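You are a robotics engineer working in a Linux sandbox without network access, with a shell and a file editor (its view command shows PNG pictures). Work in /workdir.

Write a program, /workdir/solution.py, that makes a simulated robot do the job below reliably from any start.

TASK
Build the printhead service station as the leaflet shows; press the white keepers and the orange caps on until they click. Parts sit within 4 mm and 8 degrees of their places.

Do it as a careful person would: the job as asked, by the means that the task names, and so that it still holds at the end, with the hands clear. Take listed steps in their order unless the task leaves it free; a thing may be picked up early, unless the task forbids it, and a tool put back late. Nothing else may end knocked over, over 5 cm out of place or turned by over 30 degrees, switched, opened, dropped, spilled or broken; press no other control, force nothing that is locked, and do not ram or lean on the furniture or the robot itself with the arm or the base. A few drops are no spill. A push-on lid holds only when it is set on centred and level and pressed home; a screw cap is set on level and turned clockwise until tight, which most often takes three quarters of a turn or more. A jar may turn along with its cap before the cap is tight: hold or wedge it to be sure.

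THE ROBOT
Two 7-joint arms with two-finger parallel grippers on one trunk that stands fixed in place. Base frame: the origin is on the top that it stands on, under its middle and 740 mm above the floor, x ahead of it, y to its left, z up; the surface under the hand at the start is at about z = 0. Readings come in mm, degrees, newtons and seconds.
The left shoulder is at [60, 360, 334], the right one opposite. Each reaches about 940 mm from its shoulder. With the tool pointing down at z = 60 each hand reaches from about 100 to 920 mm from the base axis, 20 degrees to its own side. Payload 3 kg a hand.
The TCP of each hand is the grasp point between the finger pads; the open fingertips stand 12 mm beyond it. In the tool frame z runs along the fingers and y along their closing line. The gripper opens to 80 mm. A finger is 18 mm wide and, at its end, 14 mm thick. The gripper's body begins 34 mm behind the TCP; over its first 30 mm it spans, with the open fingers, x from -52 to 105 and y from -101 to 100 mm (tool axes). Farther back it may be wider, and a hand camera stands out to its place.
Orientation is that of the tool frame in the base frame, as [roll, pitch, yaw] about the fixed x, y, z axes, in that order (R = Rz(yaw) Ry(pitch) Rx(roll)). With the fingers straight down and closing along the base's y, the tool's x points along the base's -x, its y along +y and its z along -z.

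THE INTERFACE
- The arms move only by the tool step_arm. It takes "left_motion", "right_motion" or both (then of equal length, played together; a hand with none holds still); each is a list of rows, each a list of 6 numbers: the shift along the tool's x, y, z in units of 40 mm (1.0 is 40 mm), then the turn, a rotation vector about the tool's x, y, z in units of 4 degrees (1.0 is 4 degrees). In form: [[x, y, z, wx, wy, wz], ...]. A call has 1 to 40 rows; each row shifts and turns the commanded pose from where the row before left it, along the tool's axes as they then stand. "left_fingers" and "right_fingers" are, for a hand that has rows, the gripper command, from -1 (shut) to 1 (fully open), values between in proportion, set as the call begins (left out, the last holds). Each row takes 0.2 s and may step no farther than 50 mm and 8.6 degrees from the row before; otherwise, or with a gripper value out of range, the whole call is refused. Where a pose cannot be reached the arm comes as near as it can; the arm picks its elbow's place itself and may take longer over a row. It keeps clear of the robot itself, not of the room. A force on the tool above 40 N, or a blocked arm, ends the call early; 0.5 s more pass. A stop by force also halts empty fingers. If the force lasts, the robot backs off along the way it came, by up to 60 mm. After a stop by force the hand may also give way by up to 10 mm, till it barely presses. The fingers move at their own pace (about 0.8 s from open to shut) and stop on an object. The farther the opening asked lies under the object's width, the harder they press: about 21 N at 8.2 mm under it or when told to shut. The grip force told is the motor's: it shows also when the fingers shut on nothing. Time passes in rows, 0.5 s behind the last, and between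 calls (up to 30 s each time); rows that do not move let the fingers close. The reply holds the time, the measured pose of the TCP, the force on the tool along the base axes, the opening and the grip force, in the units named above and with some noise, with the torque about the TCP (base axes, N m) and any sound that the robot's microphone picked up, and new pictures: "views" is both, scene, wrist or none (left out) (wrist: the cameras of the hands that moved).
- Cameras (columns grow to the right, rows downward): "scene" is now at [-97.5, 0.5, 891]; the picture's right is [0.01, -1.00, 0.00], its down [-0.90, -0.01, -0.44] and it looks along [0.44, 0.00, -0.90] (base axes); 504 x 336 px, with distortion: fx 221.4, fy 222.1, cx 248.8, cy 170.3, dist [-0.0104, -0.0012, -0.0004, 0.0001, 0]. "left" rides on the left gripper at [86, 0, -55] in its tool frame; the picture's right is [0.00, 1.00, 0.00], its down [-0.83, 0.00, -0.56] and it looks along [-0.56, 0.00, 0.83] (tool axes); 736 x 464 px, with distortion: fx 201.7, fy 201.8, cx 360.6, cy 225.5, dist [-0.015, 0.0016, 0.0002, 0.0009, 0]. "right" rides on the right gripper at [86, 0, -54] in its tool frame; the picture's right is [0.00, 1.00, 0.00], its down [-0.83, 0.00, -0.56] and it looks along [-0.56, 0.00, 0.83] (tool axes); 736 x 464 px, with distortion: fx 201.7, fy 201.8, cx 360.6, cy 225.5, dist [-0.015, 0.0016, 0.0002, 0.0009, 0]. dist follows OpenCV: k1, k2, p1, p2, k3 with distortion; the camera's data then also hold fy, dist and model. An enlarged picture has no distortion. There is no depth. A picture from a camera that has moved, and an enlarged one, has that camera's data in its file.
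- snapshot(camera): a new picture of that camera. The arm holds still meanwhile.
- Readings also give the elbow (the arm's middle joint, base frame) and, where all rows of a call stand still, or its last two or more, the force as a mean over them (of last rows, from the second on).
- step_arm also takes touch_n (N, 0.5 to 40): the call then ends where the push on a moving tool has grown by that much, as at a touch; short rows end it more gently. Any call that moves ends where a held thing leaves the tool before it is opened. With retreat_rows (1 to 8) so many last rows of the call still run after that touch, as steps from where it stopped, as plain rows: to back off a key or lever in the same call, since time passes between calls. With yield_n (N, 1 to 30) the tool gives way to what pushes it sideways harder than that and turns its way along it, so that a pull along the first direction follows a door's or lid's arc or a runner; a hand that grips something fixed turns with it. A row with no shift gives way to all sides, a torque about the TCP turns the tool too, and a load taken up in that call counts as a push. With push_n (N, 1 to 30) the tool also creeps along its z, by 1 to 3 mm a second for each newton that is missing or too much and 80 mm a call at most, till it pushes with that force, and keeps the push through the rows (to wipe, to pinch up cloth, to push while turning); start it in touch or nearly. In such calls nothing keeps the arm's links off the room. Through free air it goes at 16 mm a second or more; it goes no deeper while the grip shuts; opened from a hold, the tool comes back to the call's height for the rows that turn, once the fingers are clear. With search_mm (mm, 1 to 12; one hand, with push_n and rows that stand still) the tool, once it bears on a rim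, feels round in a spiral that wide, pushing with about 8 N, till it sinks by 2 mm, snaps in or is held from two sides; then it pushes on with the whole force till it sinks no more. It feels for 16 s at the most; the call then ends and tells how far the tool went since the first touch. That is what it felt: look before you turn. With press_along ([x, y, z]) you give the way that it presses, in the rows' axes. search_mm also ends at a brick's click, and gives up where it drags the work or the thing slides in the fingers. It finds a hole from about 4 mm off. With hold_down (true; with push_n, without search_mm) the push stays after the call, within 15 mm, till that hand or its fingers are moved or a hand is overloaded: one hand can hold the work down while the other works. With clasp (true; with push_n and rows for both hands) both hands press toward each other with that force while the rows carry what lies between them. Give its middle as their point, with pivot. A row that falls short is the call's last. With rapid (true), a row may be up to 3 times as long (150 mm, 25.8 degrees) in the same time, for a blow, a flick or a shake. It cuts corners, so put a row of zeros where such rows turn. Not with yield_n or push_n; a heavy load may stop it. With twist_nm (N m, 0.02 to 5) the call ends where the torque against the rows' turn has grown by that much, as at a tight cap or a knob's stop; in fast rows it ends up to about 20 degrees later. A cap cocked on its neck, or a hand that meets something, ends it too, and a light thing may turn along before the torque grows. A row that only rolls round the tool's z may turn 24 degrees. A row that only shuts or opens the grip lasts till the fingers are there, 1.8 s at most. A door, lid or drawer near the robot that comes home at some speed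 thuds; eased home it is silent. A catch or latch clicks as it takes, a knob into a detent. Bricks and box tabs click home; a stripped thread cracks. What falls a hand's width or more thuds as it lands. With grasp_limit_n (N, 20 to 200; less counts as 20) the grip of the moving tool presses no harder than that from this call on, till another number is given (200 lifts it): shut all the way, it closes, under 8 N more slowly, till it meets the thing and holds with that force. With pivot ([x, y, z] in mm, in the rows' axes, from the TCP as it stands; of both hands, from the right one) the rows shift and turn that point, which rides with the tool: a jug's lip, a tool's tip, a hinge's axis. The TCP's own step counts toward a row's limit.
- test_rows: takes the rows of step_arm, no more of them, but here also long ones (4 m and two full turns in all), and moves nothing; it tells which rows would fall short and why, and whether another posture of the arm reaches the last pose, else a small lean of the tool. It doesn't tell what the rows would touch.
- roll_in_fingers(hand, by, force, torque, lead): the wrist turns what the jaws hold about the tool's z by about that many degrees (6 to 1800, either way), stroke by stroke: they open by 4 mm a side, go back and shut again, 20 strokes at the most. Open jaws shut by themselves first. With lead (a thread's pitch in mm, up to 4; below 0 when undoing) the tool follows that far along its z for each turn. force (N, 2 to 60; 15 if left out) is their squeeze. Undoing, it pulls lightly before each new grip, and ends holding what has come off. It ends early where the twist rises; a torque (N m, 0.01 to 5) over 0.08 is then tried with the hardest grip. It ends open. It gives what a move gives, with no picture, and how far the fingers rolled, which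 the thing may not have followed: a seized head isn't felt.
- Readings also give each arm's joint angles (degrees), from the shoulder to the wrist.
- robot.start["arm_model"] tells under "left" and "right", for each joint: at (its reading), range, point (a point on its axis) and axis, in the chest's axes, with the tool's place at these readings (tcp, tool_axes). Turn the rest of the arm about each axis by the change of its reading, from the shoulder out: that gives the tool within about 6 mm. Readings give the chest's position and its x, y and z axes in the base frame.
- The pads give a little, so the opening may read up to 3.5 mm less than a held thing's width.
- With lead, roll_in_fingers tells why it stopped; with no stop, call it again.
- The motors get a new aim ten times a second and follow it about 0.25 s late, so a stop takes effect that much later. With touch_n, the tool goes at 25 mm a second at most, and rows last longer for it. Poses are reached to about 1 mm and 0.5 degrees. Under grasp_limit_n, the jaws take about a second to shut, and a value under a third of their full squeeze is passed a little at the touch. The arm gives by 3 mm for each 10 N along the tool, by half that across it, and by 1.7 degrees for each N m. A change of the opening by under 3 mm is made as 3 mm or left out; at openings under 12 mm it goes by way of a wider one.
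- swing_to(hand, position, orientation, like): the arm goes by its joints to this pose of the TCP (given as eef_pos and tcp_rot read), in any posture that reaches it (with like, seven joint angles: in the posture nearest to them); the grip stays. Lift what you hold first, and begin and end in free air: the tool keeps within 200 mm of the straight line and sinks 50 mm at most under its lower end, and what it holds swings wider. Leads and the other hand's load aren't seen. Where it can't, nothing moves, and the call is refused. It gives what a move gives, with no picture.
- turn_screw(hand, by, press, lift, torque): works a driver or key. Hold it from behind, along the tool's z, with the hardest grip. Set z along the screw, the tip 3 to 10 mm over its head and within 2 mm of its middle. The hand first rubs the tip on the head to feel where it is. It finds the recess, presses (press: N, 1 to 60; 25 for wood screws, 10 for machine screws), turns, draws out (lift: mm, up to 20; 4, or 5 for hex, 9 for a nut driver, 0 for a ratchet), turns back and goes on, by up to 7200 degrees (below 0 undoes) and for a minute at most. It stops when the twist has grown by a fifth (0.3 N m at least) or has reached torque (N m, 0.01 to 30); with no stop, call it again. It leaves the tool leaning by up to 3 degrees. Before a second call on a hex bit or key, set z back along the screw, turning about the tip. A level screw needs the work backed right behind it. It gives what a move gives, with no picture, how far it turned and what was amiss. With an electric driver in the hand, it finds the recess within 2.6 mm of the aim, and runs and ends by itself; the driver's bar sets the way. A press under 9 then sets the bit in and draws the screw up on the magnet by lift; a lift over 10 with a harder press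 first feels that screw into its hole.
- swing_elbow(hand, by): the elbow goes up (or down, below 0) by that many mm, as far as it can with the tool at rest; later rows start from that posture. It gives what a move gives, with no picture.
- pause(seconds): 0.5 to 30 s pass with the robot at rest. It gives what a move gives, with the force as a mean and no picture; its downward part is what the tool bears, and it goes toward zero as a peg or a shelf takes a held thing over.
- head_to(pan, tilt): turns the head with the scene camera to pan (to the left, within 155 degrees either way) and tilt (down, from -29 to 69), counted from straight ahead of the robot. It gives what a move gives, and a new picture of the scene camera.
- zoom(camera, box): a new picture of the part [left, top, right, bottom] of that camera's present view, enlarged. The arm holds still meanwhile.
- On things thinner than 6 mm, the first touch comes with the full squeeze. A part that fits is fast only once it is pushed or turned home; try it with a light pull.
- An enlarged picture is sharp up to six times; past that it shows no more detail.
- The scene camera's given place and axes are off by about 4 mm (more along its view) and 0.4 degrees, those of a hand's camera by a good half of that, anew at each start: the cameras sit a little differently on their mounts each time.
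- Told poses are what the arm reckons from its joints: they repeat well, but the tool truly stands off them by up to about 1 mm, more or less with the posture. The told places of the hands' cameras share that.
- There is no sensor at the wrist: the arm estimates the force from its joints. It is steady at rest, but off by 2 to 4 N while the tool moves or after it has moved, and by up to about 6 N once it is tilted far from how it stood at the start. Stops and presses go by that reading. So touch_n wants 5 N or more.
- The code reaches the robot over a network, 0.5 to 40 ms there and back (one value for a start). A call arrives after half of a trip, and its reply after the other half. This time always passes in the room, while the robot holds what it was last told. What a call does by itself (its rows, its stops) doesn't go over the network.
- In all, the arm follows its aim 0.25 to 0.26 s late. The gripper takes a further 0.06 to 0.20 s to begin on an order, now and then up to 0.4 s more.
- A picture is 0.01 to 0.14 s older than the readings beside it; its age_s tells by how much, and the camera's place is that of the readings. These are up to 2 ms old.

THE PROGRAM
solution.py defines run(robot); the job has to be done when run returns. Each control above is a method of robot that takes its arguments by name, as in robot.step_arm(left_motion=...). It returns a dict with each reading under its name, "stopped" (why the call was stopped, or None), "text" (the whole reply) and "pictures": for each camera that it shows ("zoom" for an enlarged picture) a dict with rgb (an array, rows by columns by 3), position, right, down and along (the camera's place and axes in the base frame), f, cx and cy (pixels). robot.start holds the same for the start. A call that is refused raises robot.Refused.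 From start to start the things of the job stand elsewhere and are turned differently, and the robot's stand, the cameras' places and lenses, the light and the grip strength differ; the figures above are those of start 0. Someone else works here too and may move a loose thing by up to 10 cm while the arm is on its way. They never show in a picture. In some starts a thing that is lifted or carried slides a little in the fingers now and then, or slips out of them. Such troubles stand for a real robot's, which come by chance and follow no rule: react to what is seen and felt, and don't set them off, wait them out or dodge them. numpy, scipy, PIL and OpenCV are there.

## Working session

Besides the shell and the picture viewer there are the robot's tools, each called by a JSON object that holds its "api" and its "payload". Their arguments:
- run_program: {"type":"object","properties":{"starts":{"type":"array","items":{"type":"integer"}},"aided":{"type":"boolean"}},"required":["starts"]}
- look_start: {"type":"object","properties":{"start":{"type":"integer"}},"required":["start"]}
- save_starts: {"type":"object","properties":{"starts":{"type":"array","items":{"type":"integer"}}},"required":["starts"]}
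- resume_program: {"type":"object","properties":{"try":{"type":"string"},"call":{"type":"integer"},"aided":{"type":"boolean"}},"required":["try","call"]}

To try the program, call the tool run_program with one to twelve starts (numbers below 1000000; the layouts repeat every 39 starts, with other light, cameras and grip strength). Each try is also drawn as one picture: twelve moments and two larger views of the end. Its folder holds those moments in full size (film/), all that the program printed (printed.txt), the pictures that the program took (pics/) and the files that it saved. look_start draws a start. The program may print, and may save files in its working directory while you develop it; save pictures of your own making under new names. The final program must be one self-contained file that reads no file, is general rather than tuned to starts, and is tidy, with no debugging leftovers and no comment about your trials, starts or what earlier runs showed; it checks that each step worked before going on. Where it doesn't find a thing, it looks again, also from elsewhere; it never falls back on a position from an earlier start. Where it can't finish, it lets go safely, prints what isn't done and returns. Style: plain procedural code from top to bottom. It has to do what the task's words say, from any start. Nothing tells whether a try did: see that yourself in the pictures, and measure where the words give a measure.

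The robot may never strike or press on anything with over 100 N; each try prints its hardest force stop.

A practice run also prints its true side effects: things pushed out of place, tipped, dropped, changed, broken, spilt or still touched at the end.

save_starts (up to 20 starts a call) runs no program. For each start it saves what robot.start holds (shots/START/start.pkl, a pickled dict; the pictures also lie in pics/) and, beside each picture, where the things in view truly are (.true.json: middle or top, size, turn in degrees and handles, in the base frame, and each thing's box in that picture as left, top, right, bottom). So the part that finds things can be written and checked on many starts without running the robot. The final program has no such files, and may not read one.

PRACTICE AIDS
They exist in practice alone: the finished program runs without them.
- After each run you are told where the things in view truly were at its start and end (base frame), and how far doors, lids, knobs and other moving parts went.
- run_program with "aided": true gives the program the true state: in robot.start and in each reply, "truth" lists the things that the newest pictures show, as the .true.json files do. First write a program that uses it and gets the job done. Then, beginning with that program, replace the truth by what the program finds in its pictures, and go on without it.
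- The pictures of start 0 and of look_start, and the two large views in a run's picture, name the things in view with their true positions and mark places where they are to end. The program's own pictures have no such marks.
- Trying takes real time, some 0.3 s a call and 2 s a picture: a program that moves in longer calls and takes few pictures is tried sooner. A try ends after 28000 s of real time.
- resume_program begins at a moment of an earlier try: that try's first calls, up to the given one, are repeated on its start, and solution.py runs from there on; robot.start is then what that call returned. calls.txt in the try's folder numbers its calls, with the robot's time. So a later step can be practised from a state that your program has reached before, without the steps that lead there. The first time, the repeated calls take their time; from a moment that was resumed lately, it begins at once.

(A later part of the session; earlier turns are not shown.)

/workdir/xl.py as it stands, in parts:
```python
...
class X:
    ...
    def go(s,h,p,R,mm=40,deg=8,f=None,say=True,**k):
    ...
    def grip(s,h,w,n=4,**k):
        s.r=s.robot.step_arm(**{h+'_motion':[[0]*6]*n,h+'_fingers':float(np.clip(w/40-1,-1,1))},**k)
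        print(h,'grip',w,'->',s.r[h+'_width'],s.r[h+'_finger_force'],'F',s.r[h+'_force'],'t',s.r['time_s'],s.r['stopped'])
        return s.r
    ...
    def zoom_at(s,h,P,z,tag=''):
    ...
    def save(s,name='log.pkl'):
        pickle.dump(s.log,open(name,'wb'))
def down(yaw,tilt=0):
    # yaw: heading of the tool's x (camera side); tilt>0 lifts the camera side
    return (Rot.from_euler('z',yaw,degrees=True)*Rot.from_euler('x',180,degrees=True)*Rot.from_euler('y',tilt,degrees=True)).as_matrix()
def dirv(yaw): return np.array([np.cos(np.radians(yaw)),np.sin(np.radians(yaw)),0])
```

```bash
cd /workdir; mkdir -p src; cat > src/a_geom.py <<'EOF'
import itertools

import cv2
import numpy as np
from scipy.spatial import ConvexHull
from scipy.spatial.transform import Rotation

# ---------------------------------------------------------------- poses (4 x 4, mm and degrees)


def shift(x=0.0, y=0.0, z=0.0):
    pose = np.eye(4)
    pose[:3, 3] = x, y, z
    return pose


def spin(x=0.0, y=0.0, z=0.0):
    pose = np.eye(4)
    pose[:3, :3] = cv2.Rodrigues(np.radians([x, y, z]))[0]
    return pose


def inverse(pose):
    return np.linalg.inv(pose)


def apply(pose, points):
    return np.asarray(points, float) @ pose[:3, :3].T + pose[:3, 3]


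def turn_of(pose):
    return np.degrees(Rotation.from_matrix(pose[:3, :3]).as_rotvec())


def nudged(pose, step):
    """The pose shifted by step[:3] and turned about its own origin by step[3:], in the outer axes."""
    result = spin(*step[3:]) @ pose
    result[:3, 3] = pose[:3, 3] + step[:3]
    return result


def step_between(first, second):
    return np.r_[second[:3, 3] - first[:3, 3], turn_of(second @ inverse(first))]


def unit(vectors):
    return vectors / np.maximum(np.linalg.norm(vectors, axis=-1, keepdims=True), 1e-9)


# ---------------------------------------------------------------- shapes, made of convex solids


def layers(*rectangles, at=(0, 0)):
    """Corners of a solid through level rectangles, each given as (length, width, height)."""
    return [(at[0] + i * length / 2, at[1] + j * width / 2, z)
            for length, width, z in rectangles for i in (-1, 1) for j in (-1, 1)]


def discs(*circles, at=(0, 0)):
    """Corners of a round solid through level circles, each given as (radius, height)."""
    return [(at[0] + r * np.cos(a), at[1] + r * np.sin(a), z)
            for r, z in circles for a in np.radians(np.arange(0, 360, 15))]


def walls(length, width, thick, low, high, chamfer, at=(0, 0)):
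    """Four mitred walls round an opening, chamfered at the mouth."""
    profile = [(0, low), (thick, low), (thick, high), (chamfer, high), (0, high - chamfer)]
    corners = [(-1, -1), (1, -1), (1, 1), (-1, 1), (-1, -1)]
    return [[(at[0] + i * (length / 2 + out), at[1] + j * (width / 2 + out), z) for i, j in ends for out, z in profile]
            for ends in zip(corners, corners[1:])]


def ring(inner, outer, low, high, at=(0, 0)):
    angles = np.radians(np.arange(0, 361, 20))
    return [[(at[0] + r * np.cos(a), at[1] + r * np.sin(a), z) for a in ends for r in (inner, outer) for z in (low, high)]
            for ends in zip(angles, angles[1:])]


def make_shape(solids):
    points, planes, starts, edges, normals = [], [], [], [], []
    for corners in solids:
        hull = ConvexHull(np.array(corners, float))
        faces, face_of = np.unique(hull.equations.round(4) + 0.0, axis=0, return_inverse=True)
        for triangle, others in enumerate(hull.neighbors):
            for k, other in enumerate(others):
                if triangle < other and face_of[triangle] != face_of[other]:
                    edges.append(np.delete(hull.simplices[triangle], k) + len(points))
                    normals.append(hull.equations[[triangle, other], :3])
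        starts.append(len(planes))
        planes.extend(faces)
        points.extend(corners)
    return dict(solids=[np.array(s, float) for s in solids], points=np.array(points, float), planes=np.array(planes),
                starts=np.array(starts), edges=np.array(edges), normals=np.array(normals))


def cast(shape, pose, origin, rays):
    """How far each ray runs before it meets the shape (inf if it misses), and the face's normal there."""
    planes, starts = shape["planes"].astype(np.float32), shape["starts"]
    slope = (rays @ pose[:3, :3]).astype(np.float32) @ planes[:, :3].T
    slope[slope == 0] = 1e-9
    run = -(planes[:, :3] @ apply(inverse(pose), origin) + planes[:, 3]).astype(np.float32) / slope
    entering = np.where(slope < 0, run, -np.inf)
    enter = np.maximum.reduceat(entering, starts, axis=1)
    leave = np.minimum.reduceat(np.where(slope > 0, run, np.inf), starts, axis=1)
    depth = np.where((enter < leave) & (enter > 0), enter, np.inf).min(axis=1)
    return depth, planes[np.argmax(entering == depth[:, None], axis=1), :3]
EOF
cat > src/c_edges.py <<'EOF'


# ---------------------------------------------------------------- fitting shapes to the edges in pictures


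def project(view, points):
    seen = apply(inverse(view["eye"]), points)
    return view["f"] * seen[..., :2] / np.maximum(seen[..., 2:], 1.0) + view["centre"]


def rays_through(view, pixels):
    flat = (np.asarray(pixels, float) - view["centre"]) / view["f"]
    return unit(np.concatenate([flat, np.ones_like(flat[..., :1])], axis=-1) @ view["eye"][:3, :3].T)


def on_level(view, pixels, height):
    rays, eye = rays_through(view, pixels), view["eye"][:3, 3]
    return eye + rays * (height - eye[2]) / np.minimum(rays[..., 2:], -1e-3)


def in_picture(view, pixels, border):
    rows, columns = view["rgb"].shape[:2]
    return ((pixels >= border) & (pixels <= np.array([columns, rows]) - 1 - border)).all(axis=-1)


def across(view, points, directions):
    along = unit(project(view, points + 0.01 * unit(directions)) - project(view, points))
    return along[:, ::-1] * [1, -1]


def visible_edges(view, shape, pose, others=()):
    """Points on the edges of the shape that show in the view, with their directions and whether they are outline."""
    eye = view["eye"][:3, 3]
    ends = shape["points"][shape["edges"]]
    facing = np.einsum("eij,ej->ei", shape["normals"], apply(inverse(pose), eye) - ends[:, 0]) > 0
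    sharp = np.einsum("ej,ej->e", shape["normals"][:, 0], shape["normals"][:, 1]) < 0.9
    chosen = np.flatnonzero((facing[:, 0] != facing[:, 1]) | (facing[:, 0] & sharp))
    length = np.linalg.norm(np.diff(project(view, apply(pose, ends[chosen])), axis=1)[:, 0], axis=1)
    counts = np.clip(np.ceil(length / 7), 1, 150).astype(int)
    edge = np.repeat(chosen, counts)
    part = np.concatenate([(np.arange(n) + 0.5) / n for n in counts])
    directions = ends[edge, 1] - ends[edge, 0]
    points = ends[edge, 0] + part[:, None] * directions
    keep = in_picture(view, project(view, apply(pose, points)), 4)
    edge, part, points, directions = edge[keep], part[keep], points[keep], directions[keep]
    placed = apply(pose, points)
    pixels, normals = project(view, placed), across(view, placed, directions @ pose[:3, :3].T)
    distance = np.linalg.norm(placed - eye, axis=1)
    (near, near_normal), (far, far_normal) = (cast(shape, pose, eye, rays_through(view, pixels + side * normals))
                                              for side in (-0.3, 0.3))
    outline = np.isinf(near) | np.isinf(far)
    folded = np.einsum("ij,ij->i", near_normal, far_normal) < 0.9
    slack = 0.3 + 2 * distance / view["f"]
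    keep = (np.minimum(near, far) > distance - slack) & (outline | folded | (np.maximum(near, far) > distance + 2 * slack))
    for other, other_pose in others:
        keep &= cast(other, other_pose, eye, unit(placed - eye))[0] > distance - 0.2
    directions[np.isinf(near)] *= -1
    return dict(points=points[keep], directions=directions[keep], outline=outline[keep], edge=edge[keep], part=part[keep])


def sample(image, pixels):
    pixels = pixels.astype(np.float32)
    return cv2.remap(image, pixels[..., 0], pixels[..., 1], cv2.INTER_LINEAR, borderMode=cv2.BORDER_REPLICATE)


def edge_candidates(view, pixels, normals, reach):
    """Offsets and clearness (0 to 1) of the picture's edges along each normal."""
    offsets = np.arange(-reach - 2.0, reach + 3.0)
    line = pixels[:, None] + offsets[None, :, None] * normals[:, None]
    tangent = (normals[:, ::-1] * [1, -1])[:, None]
    profile = sum(sample(view["tone"], line + k * tangent) for k in (-2, 0, 2)) / 3
    slope = np.linalg.norm(profile[:, 2:] - profile[:, :-2], axis=2)
    before, middle, after = slope[:, :-2], slope[:, 1:-1], slope[:, 2:]
    bend = np.minimum(before - 2 * middle + after, -1e-6)
    clear = np.where((middle > before) & (middle >= after), middle ** 3 / (middle ** 3 + EDGE_STEP ** 3), 0.0)
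    return offsets[2:-2] + np.clip(0.5 * (before - after) / bend, -1, 1), clear * np.sqrt(np.minimum(middle / (4 * EDGE_STEP), 1))


EDGE_STEP = 0.35
EOF
cat > dev_shapes.py <<'EOF'
exec(open('/workdir/src/a_geom.py').read()); exec(open('/workdir/src/c_edges.py').read())
def box(x0,x1,y0,y1,z0,z1): return list(itertools.product((x0,x1),(y0,y1),(z0,z1)))
PAR=dict(
 chassis=dict(L=232,W=80,pl=5,rx=-20,rh=14.5,rt=2.5,wx=-86,wl=37,ww=53,wt=2.4,wh=19,wc=1.2,px=-35.5,py=16,pl2=13,pw=25,pt=2.5,ph=14,pc=1.2,p0=0,p1=96,pr=3,pr2=1.8,pz=42,pz2=40.5),
 pad=dict(L=36,W=52,H=28,c=1.2,cb=1.2), hood=dict(l=44,w=60,t=2.5,H=34,bp=10,bw=2.6,bh=3),
 wiper=dict(L=12,W=24,h=22,cb=1,b0=3,b1=1.3,bw=22.3,H=31),
 sled=dict(L=78,W=36,h=5,p=18.6,l=13.6,w=28.6,t=2.4,H=11,c=1,ex=48,er=9.3,hr=3.4,eh=5.5),
 cap=dict(L=13,W=28,H=18,c=1), keeper=dict(r=7,H=14,c=1.2,cz=1.2), spring=dict(r=6,H=20,c=0.5))
def solids(kind,p):
    g=type('P',(),p)
    if kind=='chassis':
        S=[box(-g.L/2,g.L/2,-g.W/2,g.W/2,0,g.pl),box(g.rx,g.L/2,-g.W/2,-g.W/2+g.rt,g.pl,g.rh),box(g.rx,g.L/2,g.W/2-g.rt,g.W/2,g.pl,g.rh),box(g.L/2-g.rt,g.L/2,-g.W/2+g.rt,g.W/2-g.rt,g.pl,g.rh)]
        S+=walls(g.wl,g.ww,g.wt,g.pl,g.wh,g.wc,(g.wx,0))
        for s in (-1,1): S+=walls(g.pl2,g.pw,g.pt,g.pl,g.ph,g.pc,(g.px,s*g.py))
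        for x in (g.p0,g.p1): S.append(discs((g.pr,g.pl),(g.pr,g.pz2),(g.pr2,g.pz),at=(x,0)))
        return S
    if kind=='pad': return [layers((g.L-2*g.cb,g.W-2*g.cb,0),(g.L,g.W,g.cb),(g.L,g.W,g.H-g.c),(g.L-2*g.c,g.W-2*g.c,g.H))]
    if kind=='hood': return walls(g.l,g.w,g.t,0,g.H,0.01)+[layers((g.l,g.bw,g.H-g.bh),(g.l,g.bw,g.H),at=(0,k*g.bp)) for k in range(-2,3)]
    if kind=='wiper': return [layers((g.L-2*g.cb,g.W-2*g.cb,0),(g.L,g.W,g.cb),(g.L,g.W,g.h)),layers((g.b0,g.bw,g.h),(g.b1,g.bw,g.H))]
    if kind=='sled':
        S=[layers((g.L,g.W,0),(g.L,g.W,g.h))]
        for k in (-1.5,-.5,.5,1.5): S+=walls(g.l,g.w,g.t,g.h,g.H,g.c,(k*g.p,0))
        for s in (-1,1): S+=ring(g.hr,g.er,0,g.eh,(s*g.ex,0))
        return S
    if kind=='cap': return [layers((g.L-2*g.c,g.W-2*g.c,0),(g.L,g.W,g.c),(g.L,g.W,g.H))]
    if kind=='keeper': return [discs((g.r,0),(g.r,g.H-g.cz),(g.r-g.c,g.H))]
    if kind=='spring': return [discs((g.r-g.c,0),(g.r,g.c),(g.r,g.H-g.c),(g.r-g.c,g.H))]
C0=np.eye(4); C0[:3,:3]=Rotation.from_euler('xyz',[-34.23,0,90],degrees=True).as_matrix(); C0[:3,3]=[85.55,0,-54.2]
def hand_shape(w):
    S=[layers((50,210,-35),(50,210,-100))]
    for s in (-1,1):
        S.append([(x,s*(w/2+y),z) for x in (-9.3,9.3) for y in (-0.6,15) for z in (-7,12)])
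        S.append([(x,s*(w/2+y),z) for x in (-11.5,11.5) for y,z in ((7,-6),(16.5,-6),(13,-19),(27,-24),(9,-24),(9,-40),(27,-40))])
    return make_shape(S)
def mkview(d,o):
    E=np.eye(4); E[:3,:3]=Rotation.from_matrix(np.stack([d['right'],d['down'],d['along']],1)).as_matrix(); E[:3,3]=d['position']
    T=E@inverse(C0)
    T[:3,3]=(T[:3,3]+d['pose'][0])/2
    return dict(rgb=d['rgb'],tone=cv2.GaussianBlur(np.sqrt(d['rgb'].astype(np.float32)+4),(0,0),0.9),tool=T,eye=T@nudged(C0,o),f=d['f'],centre=np.array([d['cx'],d['cy']]),width=d['width'],hand=d['hand'],tag=d['tag'])
def overlay(view,items,gamma=0.5):
    im=(255*(view['rgb']/255.)**gamma).astype(np.uint8).copy()
    for P,out in items:
        for q,o in zip(project(view,P),out): cv2.circle(im,(int(round(q[0])),int(round(q[1]))),1,(0,255,255) if o else (255,0,255),-1)
    return im
EOF
cat > solution.py <<'EOF'
import sys; sys.path.insert(0,'/workdir')
from xl import *
def run(robot):
    x=X(robot); T={t['name']:t for t in robot.start['truth']}
    ch=T['station chassis']; c=np.array(ch['centre'])*[1,1,0]; ax=dirv(ch['yaw'])
    pickle.dump(robot.start['truth'],open('truth.pkl','wb'))
    rng=np.random.default_rng(1)
    for h,s in (('left',1),('right',-1)):
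        x.go(h,[330,s*450,330],down(180),say=False)
    for h,s in (('left',1),('right',-1)):
        for y in (400,130):
            x.go(h,[350,s*y,370],down(180,17),say=False)
            r=robot.zoom(camera=h,box=[168,32,568,284]); x.keep(r['pictures']['zoom'],h,'survey')
        x.go(h,[370,s*330,130],down(180),say=False)
        x.go(h,[400,s*350,90],down(180,25),say=False)
        p,R=x.pose(h)
        for k in (-1,1): x.zoom_at(h,p+R@[0,k*48,-3],5,f'fing80_{k}')
        x.grip(h,30,6); x.zoom_at(h,p+R@[0,0,-3],4,'fing30'); x.grip(h,80,6)
        x.go(h,[370,s*330,130],down(180),say=False)
        base=180-s*40
        for dy,tilt,off,z,zoom in ((0,0,0,150,1.6),(0,0,-60,60,3),(0,0,0,65,3),(0,0,90,65,3),(-70,0,40,75,2.5),(-70,25,-40,110,2.2),(70,-12,-50,90,2.5),(70,0,60,65,3),(0,30,0,130,1.8)):
            P=c+ax*off; R=down(base+dy,tilt)
            x.go(h,P+[0,0,z]-dirv(base+dy)*(10+tilt),R)
            x.zoom_at(h,P+[0,0,15],zoom,'chassis')
        x.go(h,x.pose(h)[0]+[0,0,100],down(base),say=False)
        x.go(h,[330,s*450,330],down(180),say=False)
    x.save()
EOF
```

```text
(no output)
```

{"api": "run_program", "payload": {"starts": [2,5,13,14], "aided": true}}

```text
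start 2: the program ran to its end; ended at 75 s after 66 calls; force stops 0; side effects: none; picture: runs/007_start2/film.png
truly, at the start (base frame, mm): station chassis middle [277.0, 36.0, 21.0], turned -87.0 degrees; waste ink pad middle [136.0, -51.0, 14.0], turned -76.0 degrees; spittoon hood middle [340.0, 291.0, 17.0], turned -38.0 degrees; nozzle wiper middle [19.0, 215.0, 16.0], turned -58.0 degrees; nozzle wiper middle [395.0, 50.0, 16.0], turned -126.0 degrees; cap sled middle [374.0, -45.0, 6.0], turned 100.0 degrees; post keeper middle [61.0, -197.0, 7.0], turned 34.0 degrees; post keeper middle [384.0, 103.0, 7.0], turned -49.0 degrees; nozzle cap middle [223.0, -286.0, 7.0], turned 50.0 degrees; nozzle cap middle [267.0, -328.0, 7.0], turned 82.0 degrees; nozzle cap middle [206.0, -222.0, 7.0], turned -130.0 degrees; nozzle cap middle [170.0, 37.0, 7.0], turned -89.0 degrees; leaflet middle [553.0, 48.0, 133.0], turned -91.0 degrees; pack of surface wipes middle [551.0, 445.0, 27.0], turned -83.0 degrees
truly, at the end (base frame, mm): station chassis middle [277.0, 36.0, 21.0], turned -87.0 degrees; waste ink pad middle [136.0, -51.0, 14.0], turned -76.0 degrees; spittoon hood middle [340.0, 291.0, 17.0], turned -38.0 degrees; nozzle wiper middle [19.0, 215.0, 16.0], turned -58.0 degrees; nozzle wiper middle [395.0, 50.0, 16.0], turned -126.0 degrees; sled spring middle [300.0, -108.0, 10.0], turned -142.0 degrees; sled spring middle [184.0, 266.0, 10.0], turned -152.0 degrees; cap sled middle [374.0, -45.0, 6.0], turned 100.0 degrees; post keeper middle [61.0, -197.0, 7.0], turned 34.0 degrees; post keeper middle [384.0, 103.0, 7.0], turned -49.0 degrees; nozzle cap middle [223.0, -286.0, 7.0], turned 50.0 degrees; nozzle cap middle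 [267.0, -328.0, 7.0], turned 82.0 degrees; nozzle cap middle [206.0, -222.0, 7.0], turned -130.0 degrees; nozzle cap middle [170.0, 37.0, 7.0], turned -89.0 degrees; pack of surface wipes middle [551.0, 445.0, 27.0], turned -83.0 degrees
1, 0.0, 0.0] w 80.0 q [12.6, 15.6, 36.0, 153.3, -33.9, 16.9, 40.1] t 20.7 None
left go [289.4 -60.3  65. ] err [ 0.53 -0.4   1.2 ] [ 0.3  0.1 -0.3] F [0.6, 0.0, 0.6] w 80.0 q [21.8, 24.4, 34.7, 138.9, -33.7, 24.4, 45.6] t 21.9 None
left go [275.7 -13.3  75. ] err [ 0.03  0.54 -0.6 ] [-0.5 -0.   0.1] F [0.3, 0.3, -0.7] w 80.0 q [2.1, 22.4, 50.0, 147.1, -45.7, 24.4, -17.3] t 24.3 None
left go [262.9  43.1 110. ] err [-0.04  0.34  0.5 ] [ 0.  -0.3  0. ] F [0.0, 0.6, -1.0] w 80.0 q [4.5, 11.0, 57.3, 147.3, -36.0, 50.8, -18.3] t 25.6 None
left go [272.7  84.9  90. ] err [0.35 0.27 0.4 ] [-0.3  -0.1  -0.49] F [0.1, 0.9, -0.4] w 80.0 q [143.0, 10.3, -84.4, 165.4, -7.7, 13.8, 96.8] t 32.3 None
left go [288.8 -18.9  65. ] err [-1.   -1.08 -0.7 ] [-0.2 -0.2  0.5] F [-0.4, 1.5, 0.9] w 80.0 q [94.7, 19.3, -30.4, 146.0, 28.8, 19.8, 67.9] t 33.5 None
left go [307.6  10.3 130. ] err [-0.04  1.81 -0.4 ] [0.35 0.   0.43] F [-2.4, 0.1, 2.1] w 80.0 q [77.7, 16.7, -25.7, 129.3, 14.2, 66.1, 1.4] t 36.1 None
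right grip 30 -> 30.1 0.1 F [-1.2, 1.2, 2.6] t 49.2 None
right grip 80 -> 80.0 0.0 F [-1.1, 1.3, 2.4] t 51.8 None
right go [284.7  42.4 150. ] err [0.04 0.07 0.2 ] [0.1 0.1 0.1] F [-0.2, 0.5, 0.2] w 80.0 q [33.7, 4.5, 26.6, 144.9, -3.9, 31.3, 23.7] t 56.0 None
right go [281.5 102.3  60. ] err [0.58 0.05 0.  ] [-0.   0.3  0.1] F [-0.3, -0.3, 1.2] w 80.0 q [44.3, 25.1, 17.8, 133.3, -18.4, 24.1, 37.5] t 57.1 None
right go [284.7  42.4  65. ] err [ 0.14 -0.13  0.1 ] [-0.  -0.6 -0. ] F [-2.5, 0.7, 0.5] w 80.0 q [39.9, 18.6, 17.8, 144.0, -18.2, 18.6, 34.1] t 58.1 None
right go [289.4 -47.4  65. ] err [-0.17 -0.25 -0.6 ] [-0.1 -0.1 -0. ] F [-0.7, 0.7, 1.4] w 80.0 q [31.6, 11.3, 18.3, 157.1, -15.9, 12.5, 25.1] t 59.2 None
right go [287.8  -8.9  75. ] err [0.05 0.65 1.1 ] [0.  0.1 0. ] F [-0.5, -0.2, -0.2] w 80.0 q [48.0, 11.5, 7.9, 152.1, -5.1, 16.7, 90.7] t 61.5 None
right go [305.2  58.4 110. ] err [-0.22  0.35 -0.7 ] [ 0.34 -0.3  -0.09] F [-1.6, -0.4, 0.7] w 80.0 q [29.1, 16.5, 25.2, 136.9, 31.3, 35.4, 56.5] t 62.9 None
right go [275.1  84.1  90. ] err [-0.07 -0.55  0.2 ] [-0.1 -0.   0. ] F [0.1, -0.9, 1.5] w 80.0 q [21.6, 21.0, 37.1, 143.4, -12.6, 12.7, -41.9] t 67.0 None
right go [276.7 -14.5  65. ] err [-0.32  0.02 -0.9 ] [-0.1 -0.4  0.2] F [-1.0, 0.0, 1.2] w 80.0 q [27.0, 14.3, 25.8, 153.1, -22.9, 15.0, -35.5] t 68.2 None
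right go [307.6  61.7 130. ] err [-0.64  0.39  0.6 ] [0.25 0.   0.26] F [-1.1, -0.3, 1.5] w 80.0 q [35.9, 24.7, 21.8, 116.8, -0.2, 68.9, 18.5] t 70.7 None

start 5: the program ran to its end; ended at 76 s after 66 calls; force stops 0; side effects: none; picture: runs/007_start5/film.png
truly, at the start (base frame, mm): station chassis middle [288.0, 15.0, 21.0], turned -92.0 degrees; waste ink pad middle [306.0, 249.0, 14.0], turned 83.0 degrees; spittoon hood middle [396.0, 197.0, 17.0], turned -55.0 degrees; nozzle wiper middle [171.0, -126.0, 16.0], turned 1.0 degrees; nozzle wiper middle [372.0, -117.0, 16.0], turned -9.0 degrees; sled spring middle [430.0, 70.0, 10.0], turned 94.0 degrees; cap sled middle [302.0, -303.0, 6.0], turned -21.0 degrees; post keeper middle [449.0, 34.0, 7.0], turned 114.0 degrees; nozzle cap middle [370.0, -172.0, 7.0], turned -106.0 degrees; nozzle cap middle [176.0, -66.0, 7.0], turned 9.0 degrees; nozzle cap middle [529.0, -278.0, 7.0], turned 132.0 degrees; nozzle cap middle [353.0, -447.0, 7.0], turned 101.0 degrees; leaflet middle [610.0, -25.0, 133.0], turned -90.0 degrees; pack of surface wipes middle [601.0, 395.0, 27.0], turned -83.0 degrees
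truly, at the end (base frame, mm): station chassis middle [288.0, 15.0, 21.0], turned -92.0 degrees; waste ink pad middle [306.0, 249.0, 14.0], turned 83.0 degrees; spittoon hood middle [396.0, 197.0, 17.0], turned -55.0 degrees; nozzle wiper middle [171.0, -126.0, 16.0], turned 1.0 degrees; nozzle wiper middle [372.0, -117.0, 16.0], turned -9.0 degrees; sled spring middle [430.0, 70.0, 10.0], turned 94.0 degrees; sled spring middle [190.0, 18.0, 10.0], turned 162.0 degrees; cap sled middle [302.0, -303.0, 6.0], turned -21.0 degrees; post keeper middle [449.0, 34.0, 7.0], turned 114.0 degrees; nozzle cap middle [370.0, -172.0, 7.0], turned -106.0 degrees; nozzle cap middle [176.0, -66.0, 7.0], turned 9.0 degrees; nozzle cap middle [529.0, -278.0, 7.0], turned 132.0 degrees; nozzle cap middle [353.0, -447.0, 7.0], turned 101.0 degrees; pack of surface wipes middle [601.0, 395.0, 27.0], turned -83.0 degrees
79.6 q [35.9, 14.6, 17.0, 150.9, -15.3, 15.8, 27.2] t 23.0 None
left go [292.5 -81.4  65. ] err [ 0.08 -0.43  0.9 ] [-0.3 -0.1 -0. ] F [0.1, 0.3, 0.6] w 79.6 q [43.5, 22.4, 16.5, 136.3, -17.0, 23.0, 34.6] t 24.2 None
left go [283.2 -34.4  75. ] err [ 0.32 -0.13 -0.4 ] [-0.   0.1  0.2] F [0.8, -0.4, 0.1] w 79.6 q [24.4, 18.4, 31.5, 144.7, -26.9, 21.6, -30.3] t 26.6 None
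left go [277.4  22.1 110. ] err [-1.23  0.31 -1.3 ] [ 0.  -0.4  0. ] F [1.3, 0.2, -0.8] w 79.6 q [31.2, 10.6, 31.1, 143.2, -31.3, 49.6, -22.3] t 28.7 None
left go [288.  64.  90.] err [ 0.69 -0.77  0.4 ] [-0.18  0.1  -0.39] F [1.0, -1.1, 0.0] w 79.6 q [35.1, 4.2, 15.5, 158.4, -40.2, 20.3, 119.2] t 32.9 None
left go [294.6 -40.   65. ] err [0.03 0.16 0.4 ] [-0.1 -0.3  0.2] F [0.3, 0.7, -0.5] w 79.6 q [37.4, 19.0, 19.1, 143.0, -19.2, 20.0, 103.5] t 34.0 None
left go [318.6 -10.7 130. ] err [ 0.06  0.61 -0.5 ] [ 0.25 -0.2   0.26] F [2.1, -0.5, 0.1] w 79.6 q [11.2, 24.3, 42.2, 124.6, -9.1, 66.7, 20.7] t 36.6 None
right grip 30 -> 29.9 0.2 F [-0.8, 0.0, 2.7] t 50.1 None
right grip 80 -> 79.6 0.2 F [-0.8, 0.0, 2.7] t 52.5 None
right go [295.7  21.4 150. ] err [-0.66 -0.03 -0.7 ] [ 0.2 -0.1 -0.1] F [-0.7, -1.4, 2.2] w 79.6 q [21.0, 3.0, 37.0, 147.4, -4.0, 30.3, 21.3] t 56.1 None
right go [297.8  81.4  60. ] err [-0.25  0.51 -0.6 ] [-0.1  0.2  0.1] F [-2.7, -1.9, 3.4] w 79.6 q [30.4, 26.1, 27.6, 134.7, -28.7, 24.8, 42.2] t 57.2 None
right go [295.7  21.4  65. ] err [ 0.44 -0.13  0.2 ] [-0.3 -0.1  0.2] F [-2.3, 0.9, 1.9] w 79.6 q [24.6, 19.2, 28.7, 145.4, -27.4, 19.5, 38.1] t 58.2 None
right go [292.5 -68.5  65. ] err [ 0.08 -0.98  0.6 ] [ 0.1  0.1 -0.4] F [-0.5, -1.6, 0.4] w 79.6 q [15.7, 10.7, 29.6, 159.2, -25.0, 12.8, 29.0] t 59.4 None
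right go [295.3 -30.   75. ] err [0.34 0.78 0.  ] [ 0.3 -0.1  0.1] F [-0.9, -3.0, 1.1] w 79.6 q [33.1, 10.9, 18.7, 154.0, -13.2, 16.3, 94.3] t 61.7 None
right go [319.7  37.5 110. ] err [-0.61  0.42  0.2 ] [-0.26  0.1  -0.09] F [-1.4, 0.9, 0.8] w 79.6 q [11.5, 17.7, 39.2, 139.0, 24.8, 34.0, 58.3] t 63.0 None
right go [290.4  63.1  90. ] err [ 0.47 -1.09 -0.1 ] [0.12 0.1  0.1 ] F [-0.6, -1.4, 0.9] w 79.6 q [6.4, 24.0, 46.4, 144.3, -28.9, 14.3, -32.8] t 67.2 None
right go [282.5 -35.6  65. ] err [ 0.41 -0.43 -0.1 ] [ 0.3 -0.2  0. ] F [-1.6, 1.6, 2.0] w 79.6 q [9.6, 15.3, 38.0, 154.6, -36.4, 15.8, -28.2] t 68.3 None
right go [318.6  40.7 130. ] err [-0.44  1.09 -0.8 ] [ 0.2  0.5 -0. ] F [-1.4, -0.8, 1.1] w 79.6 q [20.1, 26.9, 36.1, 118.5, -7.6, 69.3, 21.7] t 71.0 None

start 13: the program ran to its end; ended at 76 s after 66 calls; force stops 0; side effects: none; picture: runs/007_start13/film.png
truly, at the start (base frame, mm): station chassis middle [313.0, -8.0, 21.0], turned -90.0 degrees; waste ink pad middle [322.0, 251.0, 14.0], turned 3.0 degrees; spittoon hood middle [160.0, 193.0, 17.0], turned -149.0 degrees; nozzle wiper middle [295.0, 360.0, 16.0], turned -107.0 degrees; nozzle wiper middle [434.0, -6.0, 16.0], turned 101.0 degrees; sled spring middle [131.0, -52.0, 10.0], turned 25.0 degrees; cap sled middle [458.0, -181.0, 6.0], turned -118.0 degrees; post keeper middle [185.0, -195.0, 7.0], turned 158.0 degrees; post keeper middle [338.0, -306.0, 7.0], turned 109.0 degrees; nozzle cap middle [386.0, -5.0, 7.0], turned 56.0 degrees; nozzle cap middle [231.0, 0.0, 7.0], turned -121.0 degrees; nozzle cap middle [330.0, -208.0, 7.0], turned -175.0 degrees; nozzle cap middle [442.0, -94.0, 7.0], turned -87.0 degrees; leaflet middle [610.0, -25.0, 133.0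], turned -90.0 degrees; pack of surface wipes middle [601.0, 395.0, 27.0], turned -83.0 degrees
truly, at the end (base frame, mm): station chassis middle [313.0, -8.0, 21.0], turned -90.0 degrees; waste ink pad middle [322.0, 251.0, 14.0], turned 3.0 degrees; spittoon hood middle [160.0, 193.0, 17.0], turned -149.0 degrees; nozzle wiper middle [295.0, 360.0, 16.0], turned -107.0 degrees; nozzle wiper middle [434.0, -6.0, 16.0], turned 101.0 degrees; sled spring middle [117.0, 30.0, 10.0], turned -58.0 degrees; sled spring middle [131.0, -52.0, 10.0], turned 25.0 degrees; cap sled middle [458.0, -181.0, 6.0], turned -118.0 degrees; post keeper middle [185.0, -195.0, 7.0], turned 158.0 degrees; post keeper middle [338.0, -306.0, 7.0], turned 109.0 degrees; nozzle cap middle [386.0, -5.0, 7.0], turned 56.0 degrees; nozzle cap middle [231.0, 0.0, 7.0], turned -121.0 degrees; nozzle cap middle [330.0, -208.0, 7.0], turned -175.0 degrees; nozzle cap middle [442.0, -94.0, 7.0], turned -87.0 degrees; pack of surface wipes middle [601.0, 395.0, 27.0], turned -83.0 degrees
 q [28.9, 18.9, 22.6, 144.3, -21.9, 19.3, 30.9] t 24.4 None
left go [ 320.7 -104.4   65. ] err [-0.46  0.33 -1.  ] [-0.   0.1  0.2] F [-1.5, -1.5, -0.2] w 80.0 q [36.5, 27.4, 22.0, 129.3, -22.4, 26.9, 36.3] t 25.5 None
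left go [309.6 -57.4  75. ] err [ 0.52 -0.1   0.4 ] [-0.3 -0.2 -0. ] F [-1.2, -0.7, 0.9] w 80.0 q [18.3, 23.8, 36.4, 138.1, -33.4, 25.8, -27.2] t 27.9 None
left go [301.   -0.9 110. ] err [-0.23 -0.41  0.6 ] [ 0.14 -0.   -0.09] F [1.1, 0.6, -0.6] w 80.0 q [25.5, 16.2, 35.9, 136.5, -35.0, 54.1, -21.3] t 29.4 None
left go [311.3  41.   90. ] err [-0.27  0.8  -0.3 ] [-0.32  0.   -0.1 ] F [0.9, 0.1, 0.0] w 80.0 q [34.8, 8.0, 15.5, 153.0, -39.5, 22.3, 117.4] t 33.5 None
left go [321.7 -63.   65. ] err [ 0.04 -0.4  -0.1 ] [-0.3 -0.1 -0. ] F [0.0, -0.1, -1.1] w 80.0 q [30.2, 24.0, 24.9, 135.9, -24.7, 24.4, 105.9] t 34.7 None
left go [343.6 -33.7 130. ] err [0.36 1.11 0.  ] [ 0.2  -0.3   0.17] F [0.1, 0.9, 0.8] w 80.0 q [6.9, 32.4, 47.7, 117.0, -16.3, 71.0, 25.3] t 37.3 None
right grip 30 -> 29.8 0.1 F [-1.3, 0.7, -0.1] t 50.8 None
right grip 80 -> 80.0 0.1 F [-1.3, 0.7, 0.0] t 53.2 None
right go [320.7  -1.6 150. ] err [-1.36  0.07  0.2 ] [ 0.6  0.1 -0.4] F [1.9, 0.6, 0.2] w 80.0 q [19.1, 1.8, 34.8, 148.2, -3.1, 30.6, 16.2] t 56.8 None
right go [320.7  58.4  60. ] err [0.14 0.27 0.6 ] [-0.3 -0.1  0.2] F [1.7, 0.4, -0.8] w 80.0 q [28.0, 24.5, 26.2, 136.8, -27.2, 23.0, 37.6] t 58.2 None
right go [320.7  -1.6  65. ] err [ 0.04 -0.83 -0.3 ] [-0.2  0.  -0.3] F [1.7, 1.3, -0.1] w 80.0 q [22.0, 18.3, 27.1, 146.5, -25.9, 18.7, 32.2] t 59.3 None
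right go [320.7 -91.6  65. ] err [-0.66 -0.13  0.1 ] [-0.3 -0.1  0.1] F [1.3, 0.9, -0.8] w 80.0 q [12.4, 10.8, 27.8, 159.1, -23.0, 12.2, 22.4] t 60.5 None
right go [321.7 -53.   75. ] err [0.44 1.   0.4 ] [ 0.3 -0.4  0.5] F [2.1, 0.6, -0.5] w 80.0 q [30.7, 10.5, 16.4, 154.4, -12.3, 16.1, 89.2] t 62.8 None
right go [343.3  14.5 110. ] err [-0.71  0.6  -0.2 ] [ 0.21  0.   -0.45] F [1.3, 1.1, -1.1] w 80.0 q [11.7, 16.8, 35.0, 138.5, 24.9, 36.8, 54.4] t 64.2 None
right go [313.7  40.1  90. ] err [ 0.02 -0.52 -0.3 ] [ 0.28 -0.3  -0.1 ] F [2.0, 0.2, 0.6] w 80.0 q [3.0, 22.5, 46.3, 146.1, -23.2, 13.2, -41.4] t 68.4 None
right go [309.6 -58.6  65. ] err [ 0.42 -0.8   0.9 ] [-0.2 -0.3  0.1] F [0.9, 1.4, 0.3] w 80.0 q [6.5, 14.2, 36.4, 155.3, -31.6, 15.4, -37.1] t 69.5 None
right go [343.6  17.7 130. ] err [-0.64  0.69 -1.3 ] [0.4  0.3  0.52] F [0.9, -0.6, 1.0] w 80.0 q [20.5, 25.1, 32.0, 119.4, -7.1, 69.2, 18.2] t 72.1 None

start 14: the program ran to its end; ended at 75 s after 66 calls; force stops 0; side effects: none; picture: runs/007_start14/film.png
truly, at the start (base frame, mm): station chassis middle [321.0, 15.0, 21.0], turned 100.0 degrees; waste ink pad middle [289.0, 438.0, 14.0], turned -62.0 degrees; spittoon hood middle [177.0, 228.0, 17.0], turned -139.0 degrees; nozzle wiper middle [199.0, 53.0, 16.0], turned 159.0 degrees; nozzle wiper middle [409.0, -1.0, 16.0], turned -74.0 degrees; sled spring middle [329.0, -197.0, 10.0], turned 99.0 degrees; sled spring middle [439.0, -135.0, 10.0], turned 113.0 degrees; cap sled middle [430.0, 227.0, 6.0], turned 85.0 degrees; post keeper middle [462.0, -264.0, 7.0], turned 37.0 degrees; post keeper middle [303.0, -296.0, 7.0], turned 60.0 degrees; nozzle cap middle [221.0, -144.0, 7.0], turned 59.0 degrees; nozzle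 cap middle [343.0, -244.0, 7.0], turned -16.0 degrees; nozzle cap middle [126.0, -164.0, 7.0], turned -80.0 degrees; nozzle cap middle [435.0, -61.0, 7.0], turned -176.0 degrees; leaflet middle [604.0, 51.0, 133.0], turned -90.0 degrees
truly, at the end (base frame, mm): station chassis middle [321.0, 15.0, 21.0], turned 100.0 degrees; waste ink pad middle [289.0, 438.0, 14.0], turned -62.0 degrees; spittoon hood middle [177.0, 228.0, 17.0], turned -139.0 degrees; nozzle wiper middle [199.0, 53.0, 16.0], turned 159.0 degrees; nozzle wiper middle [409.0, -1.0, 16.0], turned -74.0 degrees; sled spring middle [329.0, -197.0, 10.0], turned 99.0 degrees; sled spring middle [439.0, -135.0, 10.0], turned 113.0 degrees; cap sled middle [430.0, 227.0, 6.0], turned 85.0 degrees; post keeper middle [462.0, -264.0, 7.0], turned 37.0 degrees; post keeper middle [303.0, -296.0, 7.0], turned 60.0 degrees; nozzle cap middle [221.0, -144.0, 7.0], turned 59.0 degrees; nozzle cap middle [343.0, -244.0, 7.0], turned -16.0 degrees; nozzle cap middle [126.0, -164.0, 7.0], turned -80.0 degrees; nozzle cap middle [435.0, -61.0, 7.0], turned -176.0 degrees; pack of surface wipes middle [601.0, 445.0, 27.0], turned -83.0 degrees
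 [33.9, 16.4, 15.9, 147.6, -14.9, 16.8, 23.4] t 23.9 None
left go [313.   97.2  65. ] err [0.87 0.2  0.5 ] [-0.1 -0.  -0. ] F [-0.9, 0.3, 1.0] w 79.9 q [26.7, 8.6, 16.0, 161.1, -13.0, 10.9, 15.2] t 25.0 None
left go [310.6  45.   75. ] err [-0.53  0.4   0.2 ] [ 0.1  0.2 -0. ] F [0.3, 2.1, -0.2] w 79.9 q [17.0, 11.7, 30.0, 154.4, -21.2, 16.7, -43.1] t 27.3 None
left go [316.  -57.3 110. ] err [ 0.52 -0.62  0.7 ] [ 0.34 -0.   -0.09] F [-0.1, 0.8, 0.3] w 79.9 q [36.9, 22.8, 27.2, 124.8, -33.1, 58.4, -22.5] t 28.6 None
left go [328.  -35.2  90. ] err [-0.35  0.04 -0.3 ] [ 0.48 -0.1  -0.1 ] F [-1.9, -0.7, 1.9] w 79.9 q [52.3, 15.5, 3.9, 140.6, -31.2, 25.9, 114.5] t 32.8 None
left go [319.2  79.1  65. ] err [0.06 0.61 0.2 ] [-0.   0.3  0.3] F [-0.7, -1.2, 1.1] w 79.9 q [32.6, 10.1, 12.3, 158.3, -9.1, 12.1, 83.3] t 33.9 None
left go [351.6 -10.7 130. ] err [ 1.06 -0.09 -0.3 ] [-0.3  0.3  0. ] F [-1.5, -0.1, -1.2] w 79.9 q [23.2, 24.1, 27.8, 119.3, -5.7, 69.3, 15.2] t 36.5 None
right grip 30 -> 30.0 0.1 F [1.3, -1.8, 0.8] t 49.7 None
right grip 80 -> 79.9 0.1 F [1.2, -1.9, 0.7] t 52.0 None
right go [328.7  21.4 150. ] err [-0.86  0.17 -0.3 ] [ 0.1 -0.1 -0.3] F [-0.1, -2.2, 1.8] w 79.9 q [19.9, 5.7, 34.3, 144.0, -6.4, 31.4, 19.3] t 55.8 None
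right go [339.1 -37.7  60. ] err [-1.18 -0.44 -0.4 ] [-0.1 -0.2 -0.2] F [0.4, 0.7, 2.0] w 79.9 q [21.6, 16.8, 22.7, 149.7, -23.9, 15.9, 26.3] t 56.9 None
right go [328.7  21.4  65. ] err [0.54 0.67 0.3 ] [-0.2  0.4  0.4] F [1.5, -1.1, 0.0] w 79.9 q [26.9, 20.3, 24.2, 141.9, -22.4, 21.3, 31.2] t 57.8 None
right go [313.  110.1  65. ] err [-0.43  0.04  0.6 ] [ 0.1 -0.  -0.2] F [-0.4, -1.0, 0.5] w 79.9 q [34.6, 27.9, 24.8, 129.0, -25.1, 27.7, 39.2] t 58.9 None
right go [322.7  49.4  75. ] err [ 0.49 -0.59 -0.5 ] [-0.4 -0.   0.2] F [0.2, 1.7, -1.6] w 79.9 q [43.6, 19.0, 12.1, 139.6, -10.5, 21.7, 95.0] t 61.3 None
right go [358.3 -41.9 110. ] err [-0.06  0.39  0.3 ] [-0.02  0.   -0.18] F [0.4, 1.9, -1.3] w 79.9 q [11.0, 12.0, 29.4, 142.9, 28.7, 39.0, 45.7] t 62.6 None
right go [330.4 -36.1  90. ] err [ 0.53 -0.18  0.  ] [-0.06  0.3  -0.29] F [-0.3, 1.6, -0.9] w 79.9 q [-5.2, 14.2, 49.8, 155.1, -0.2, 11.0, -66.8] t 66.7 None
right go [307.2  83.5  65. ] err [-0.26  0.31 -0.6 ] [-0.3  0.2  0.7] F [1.0, -1.0, -0.3] w 79.9 q [34.9, 24.8, 23.2, 134.0, -22.8, 25.1, -32.2] t 68.2 None
right go [351.6  40.7 130. ] err [ 0.26 -0.31  0.2 ] [ 0.05 -0.2  -0.26] F [0.3, 1.0, -0.3] w 79.9 q [36.5, 25.1, 16.2, 114.8, -0.4, 70.1, 13.0] t 70.7 None
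```

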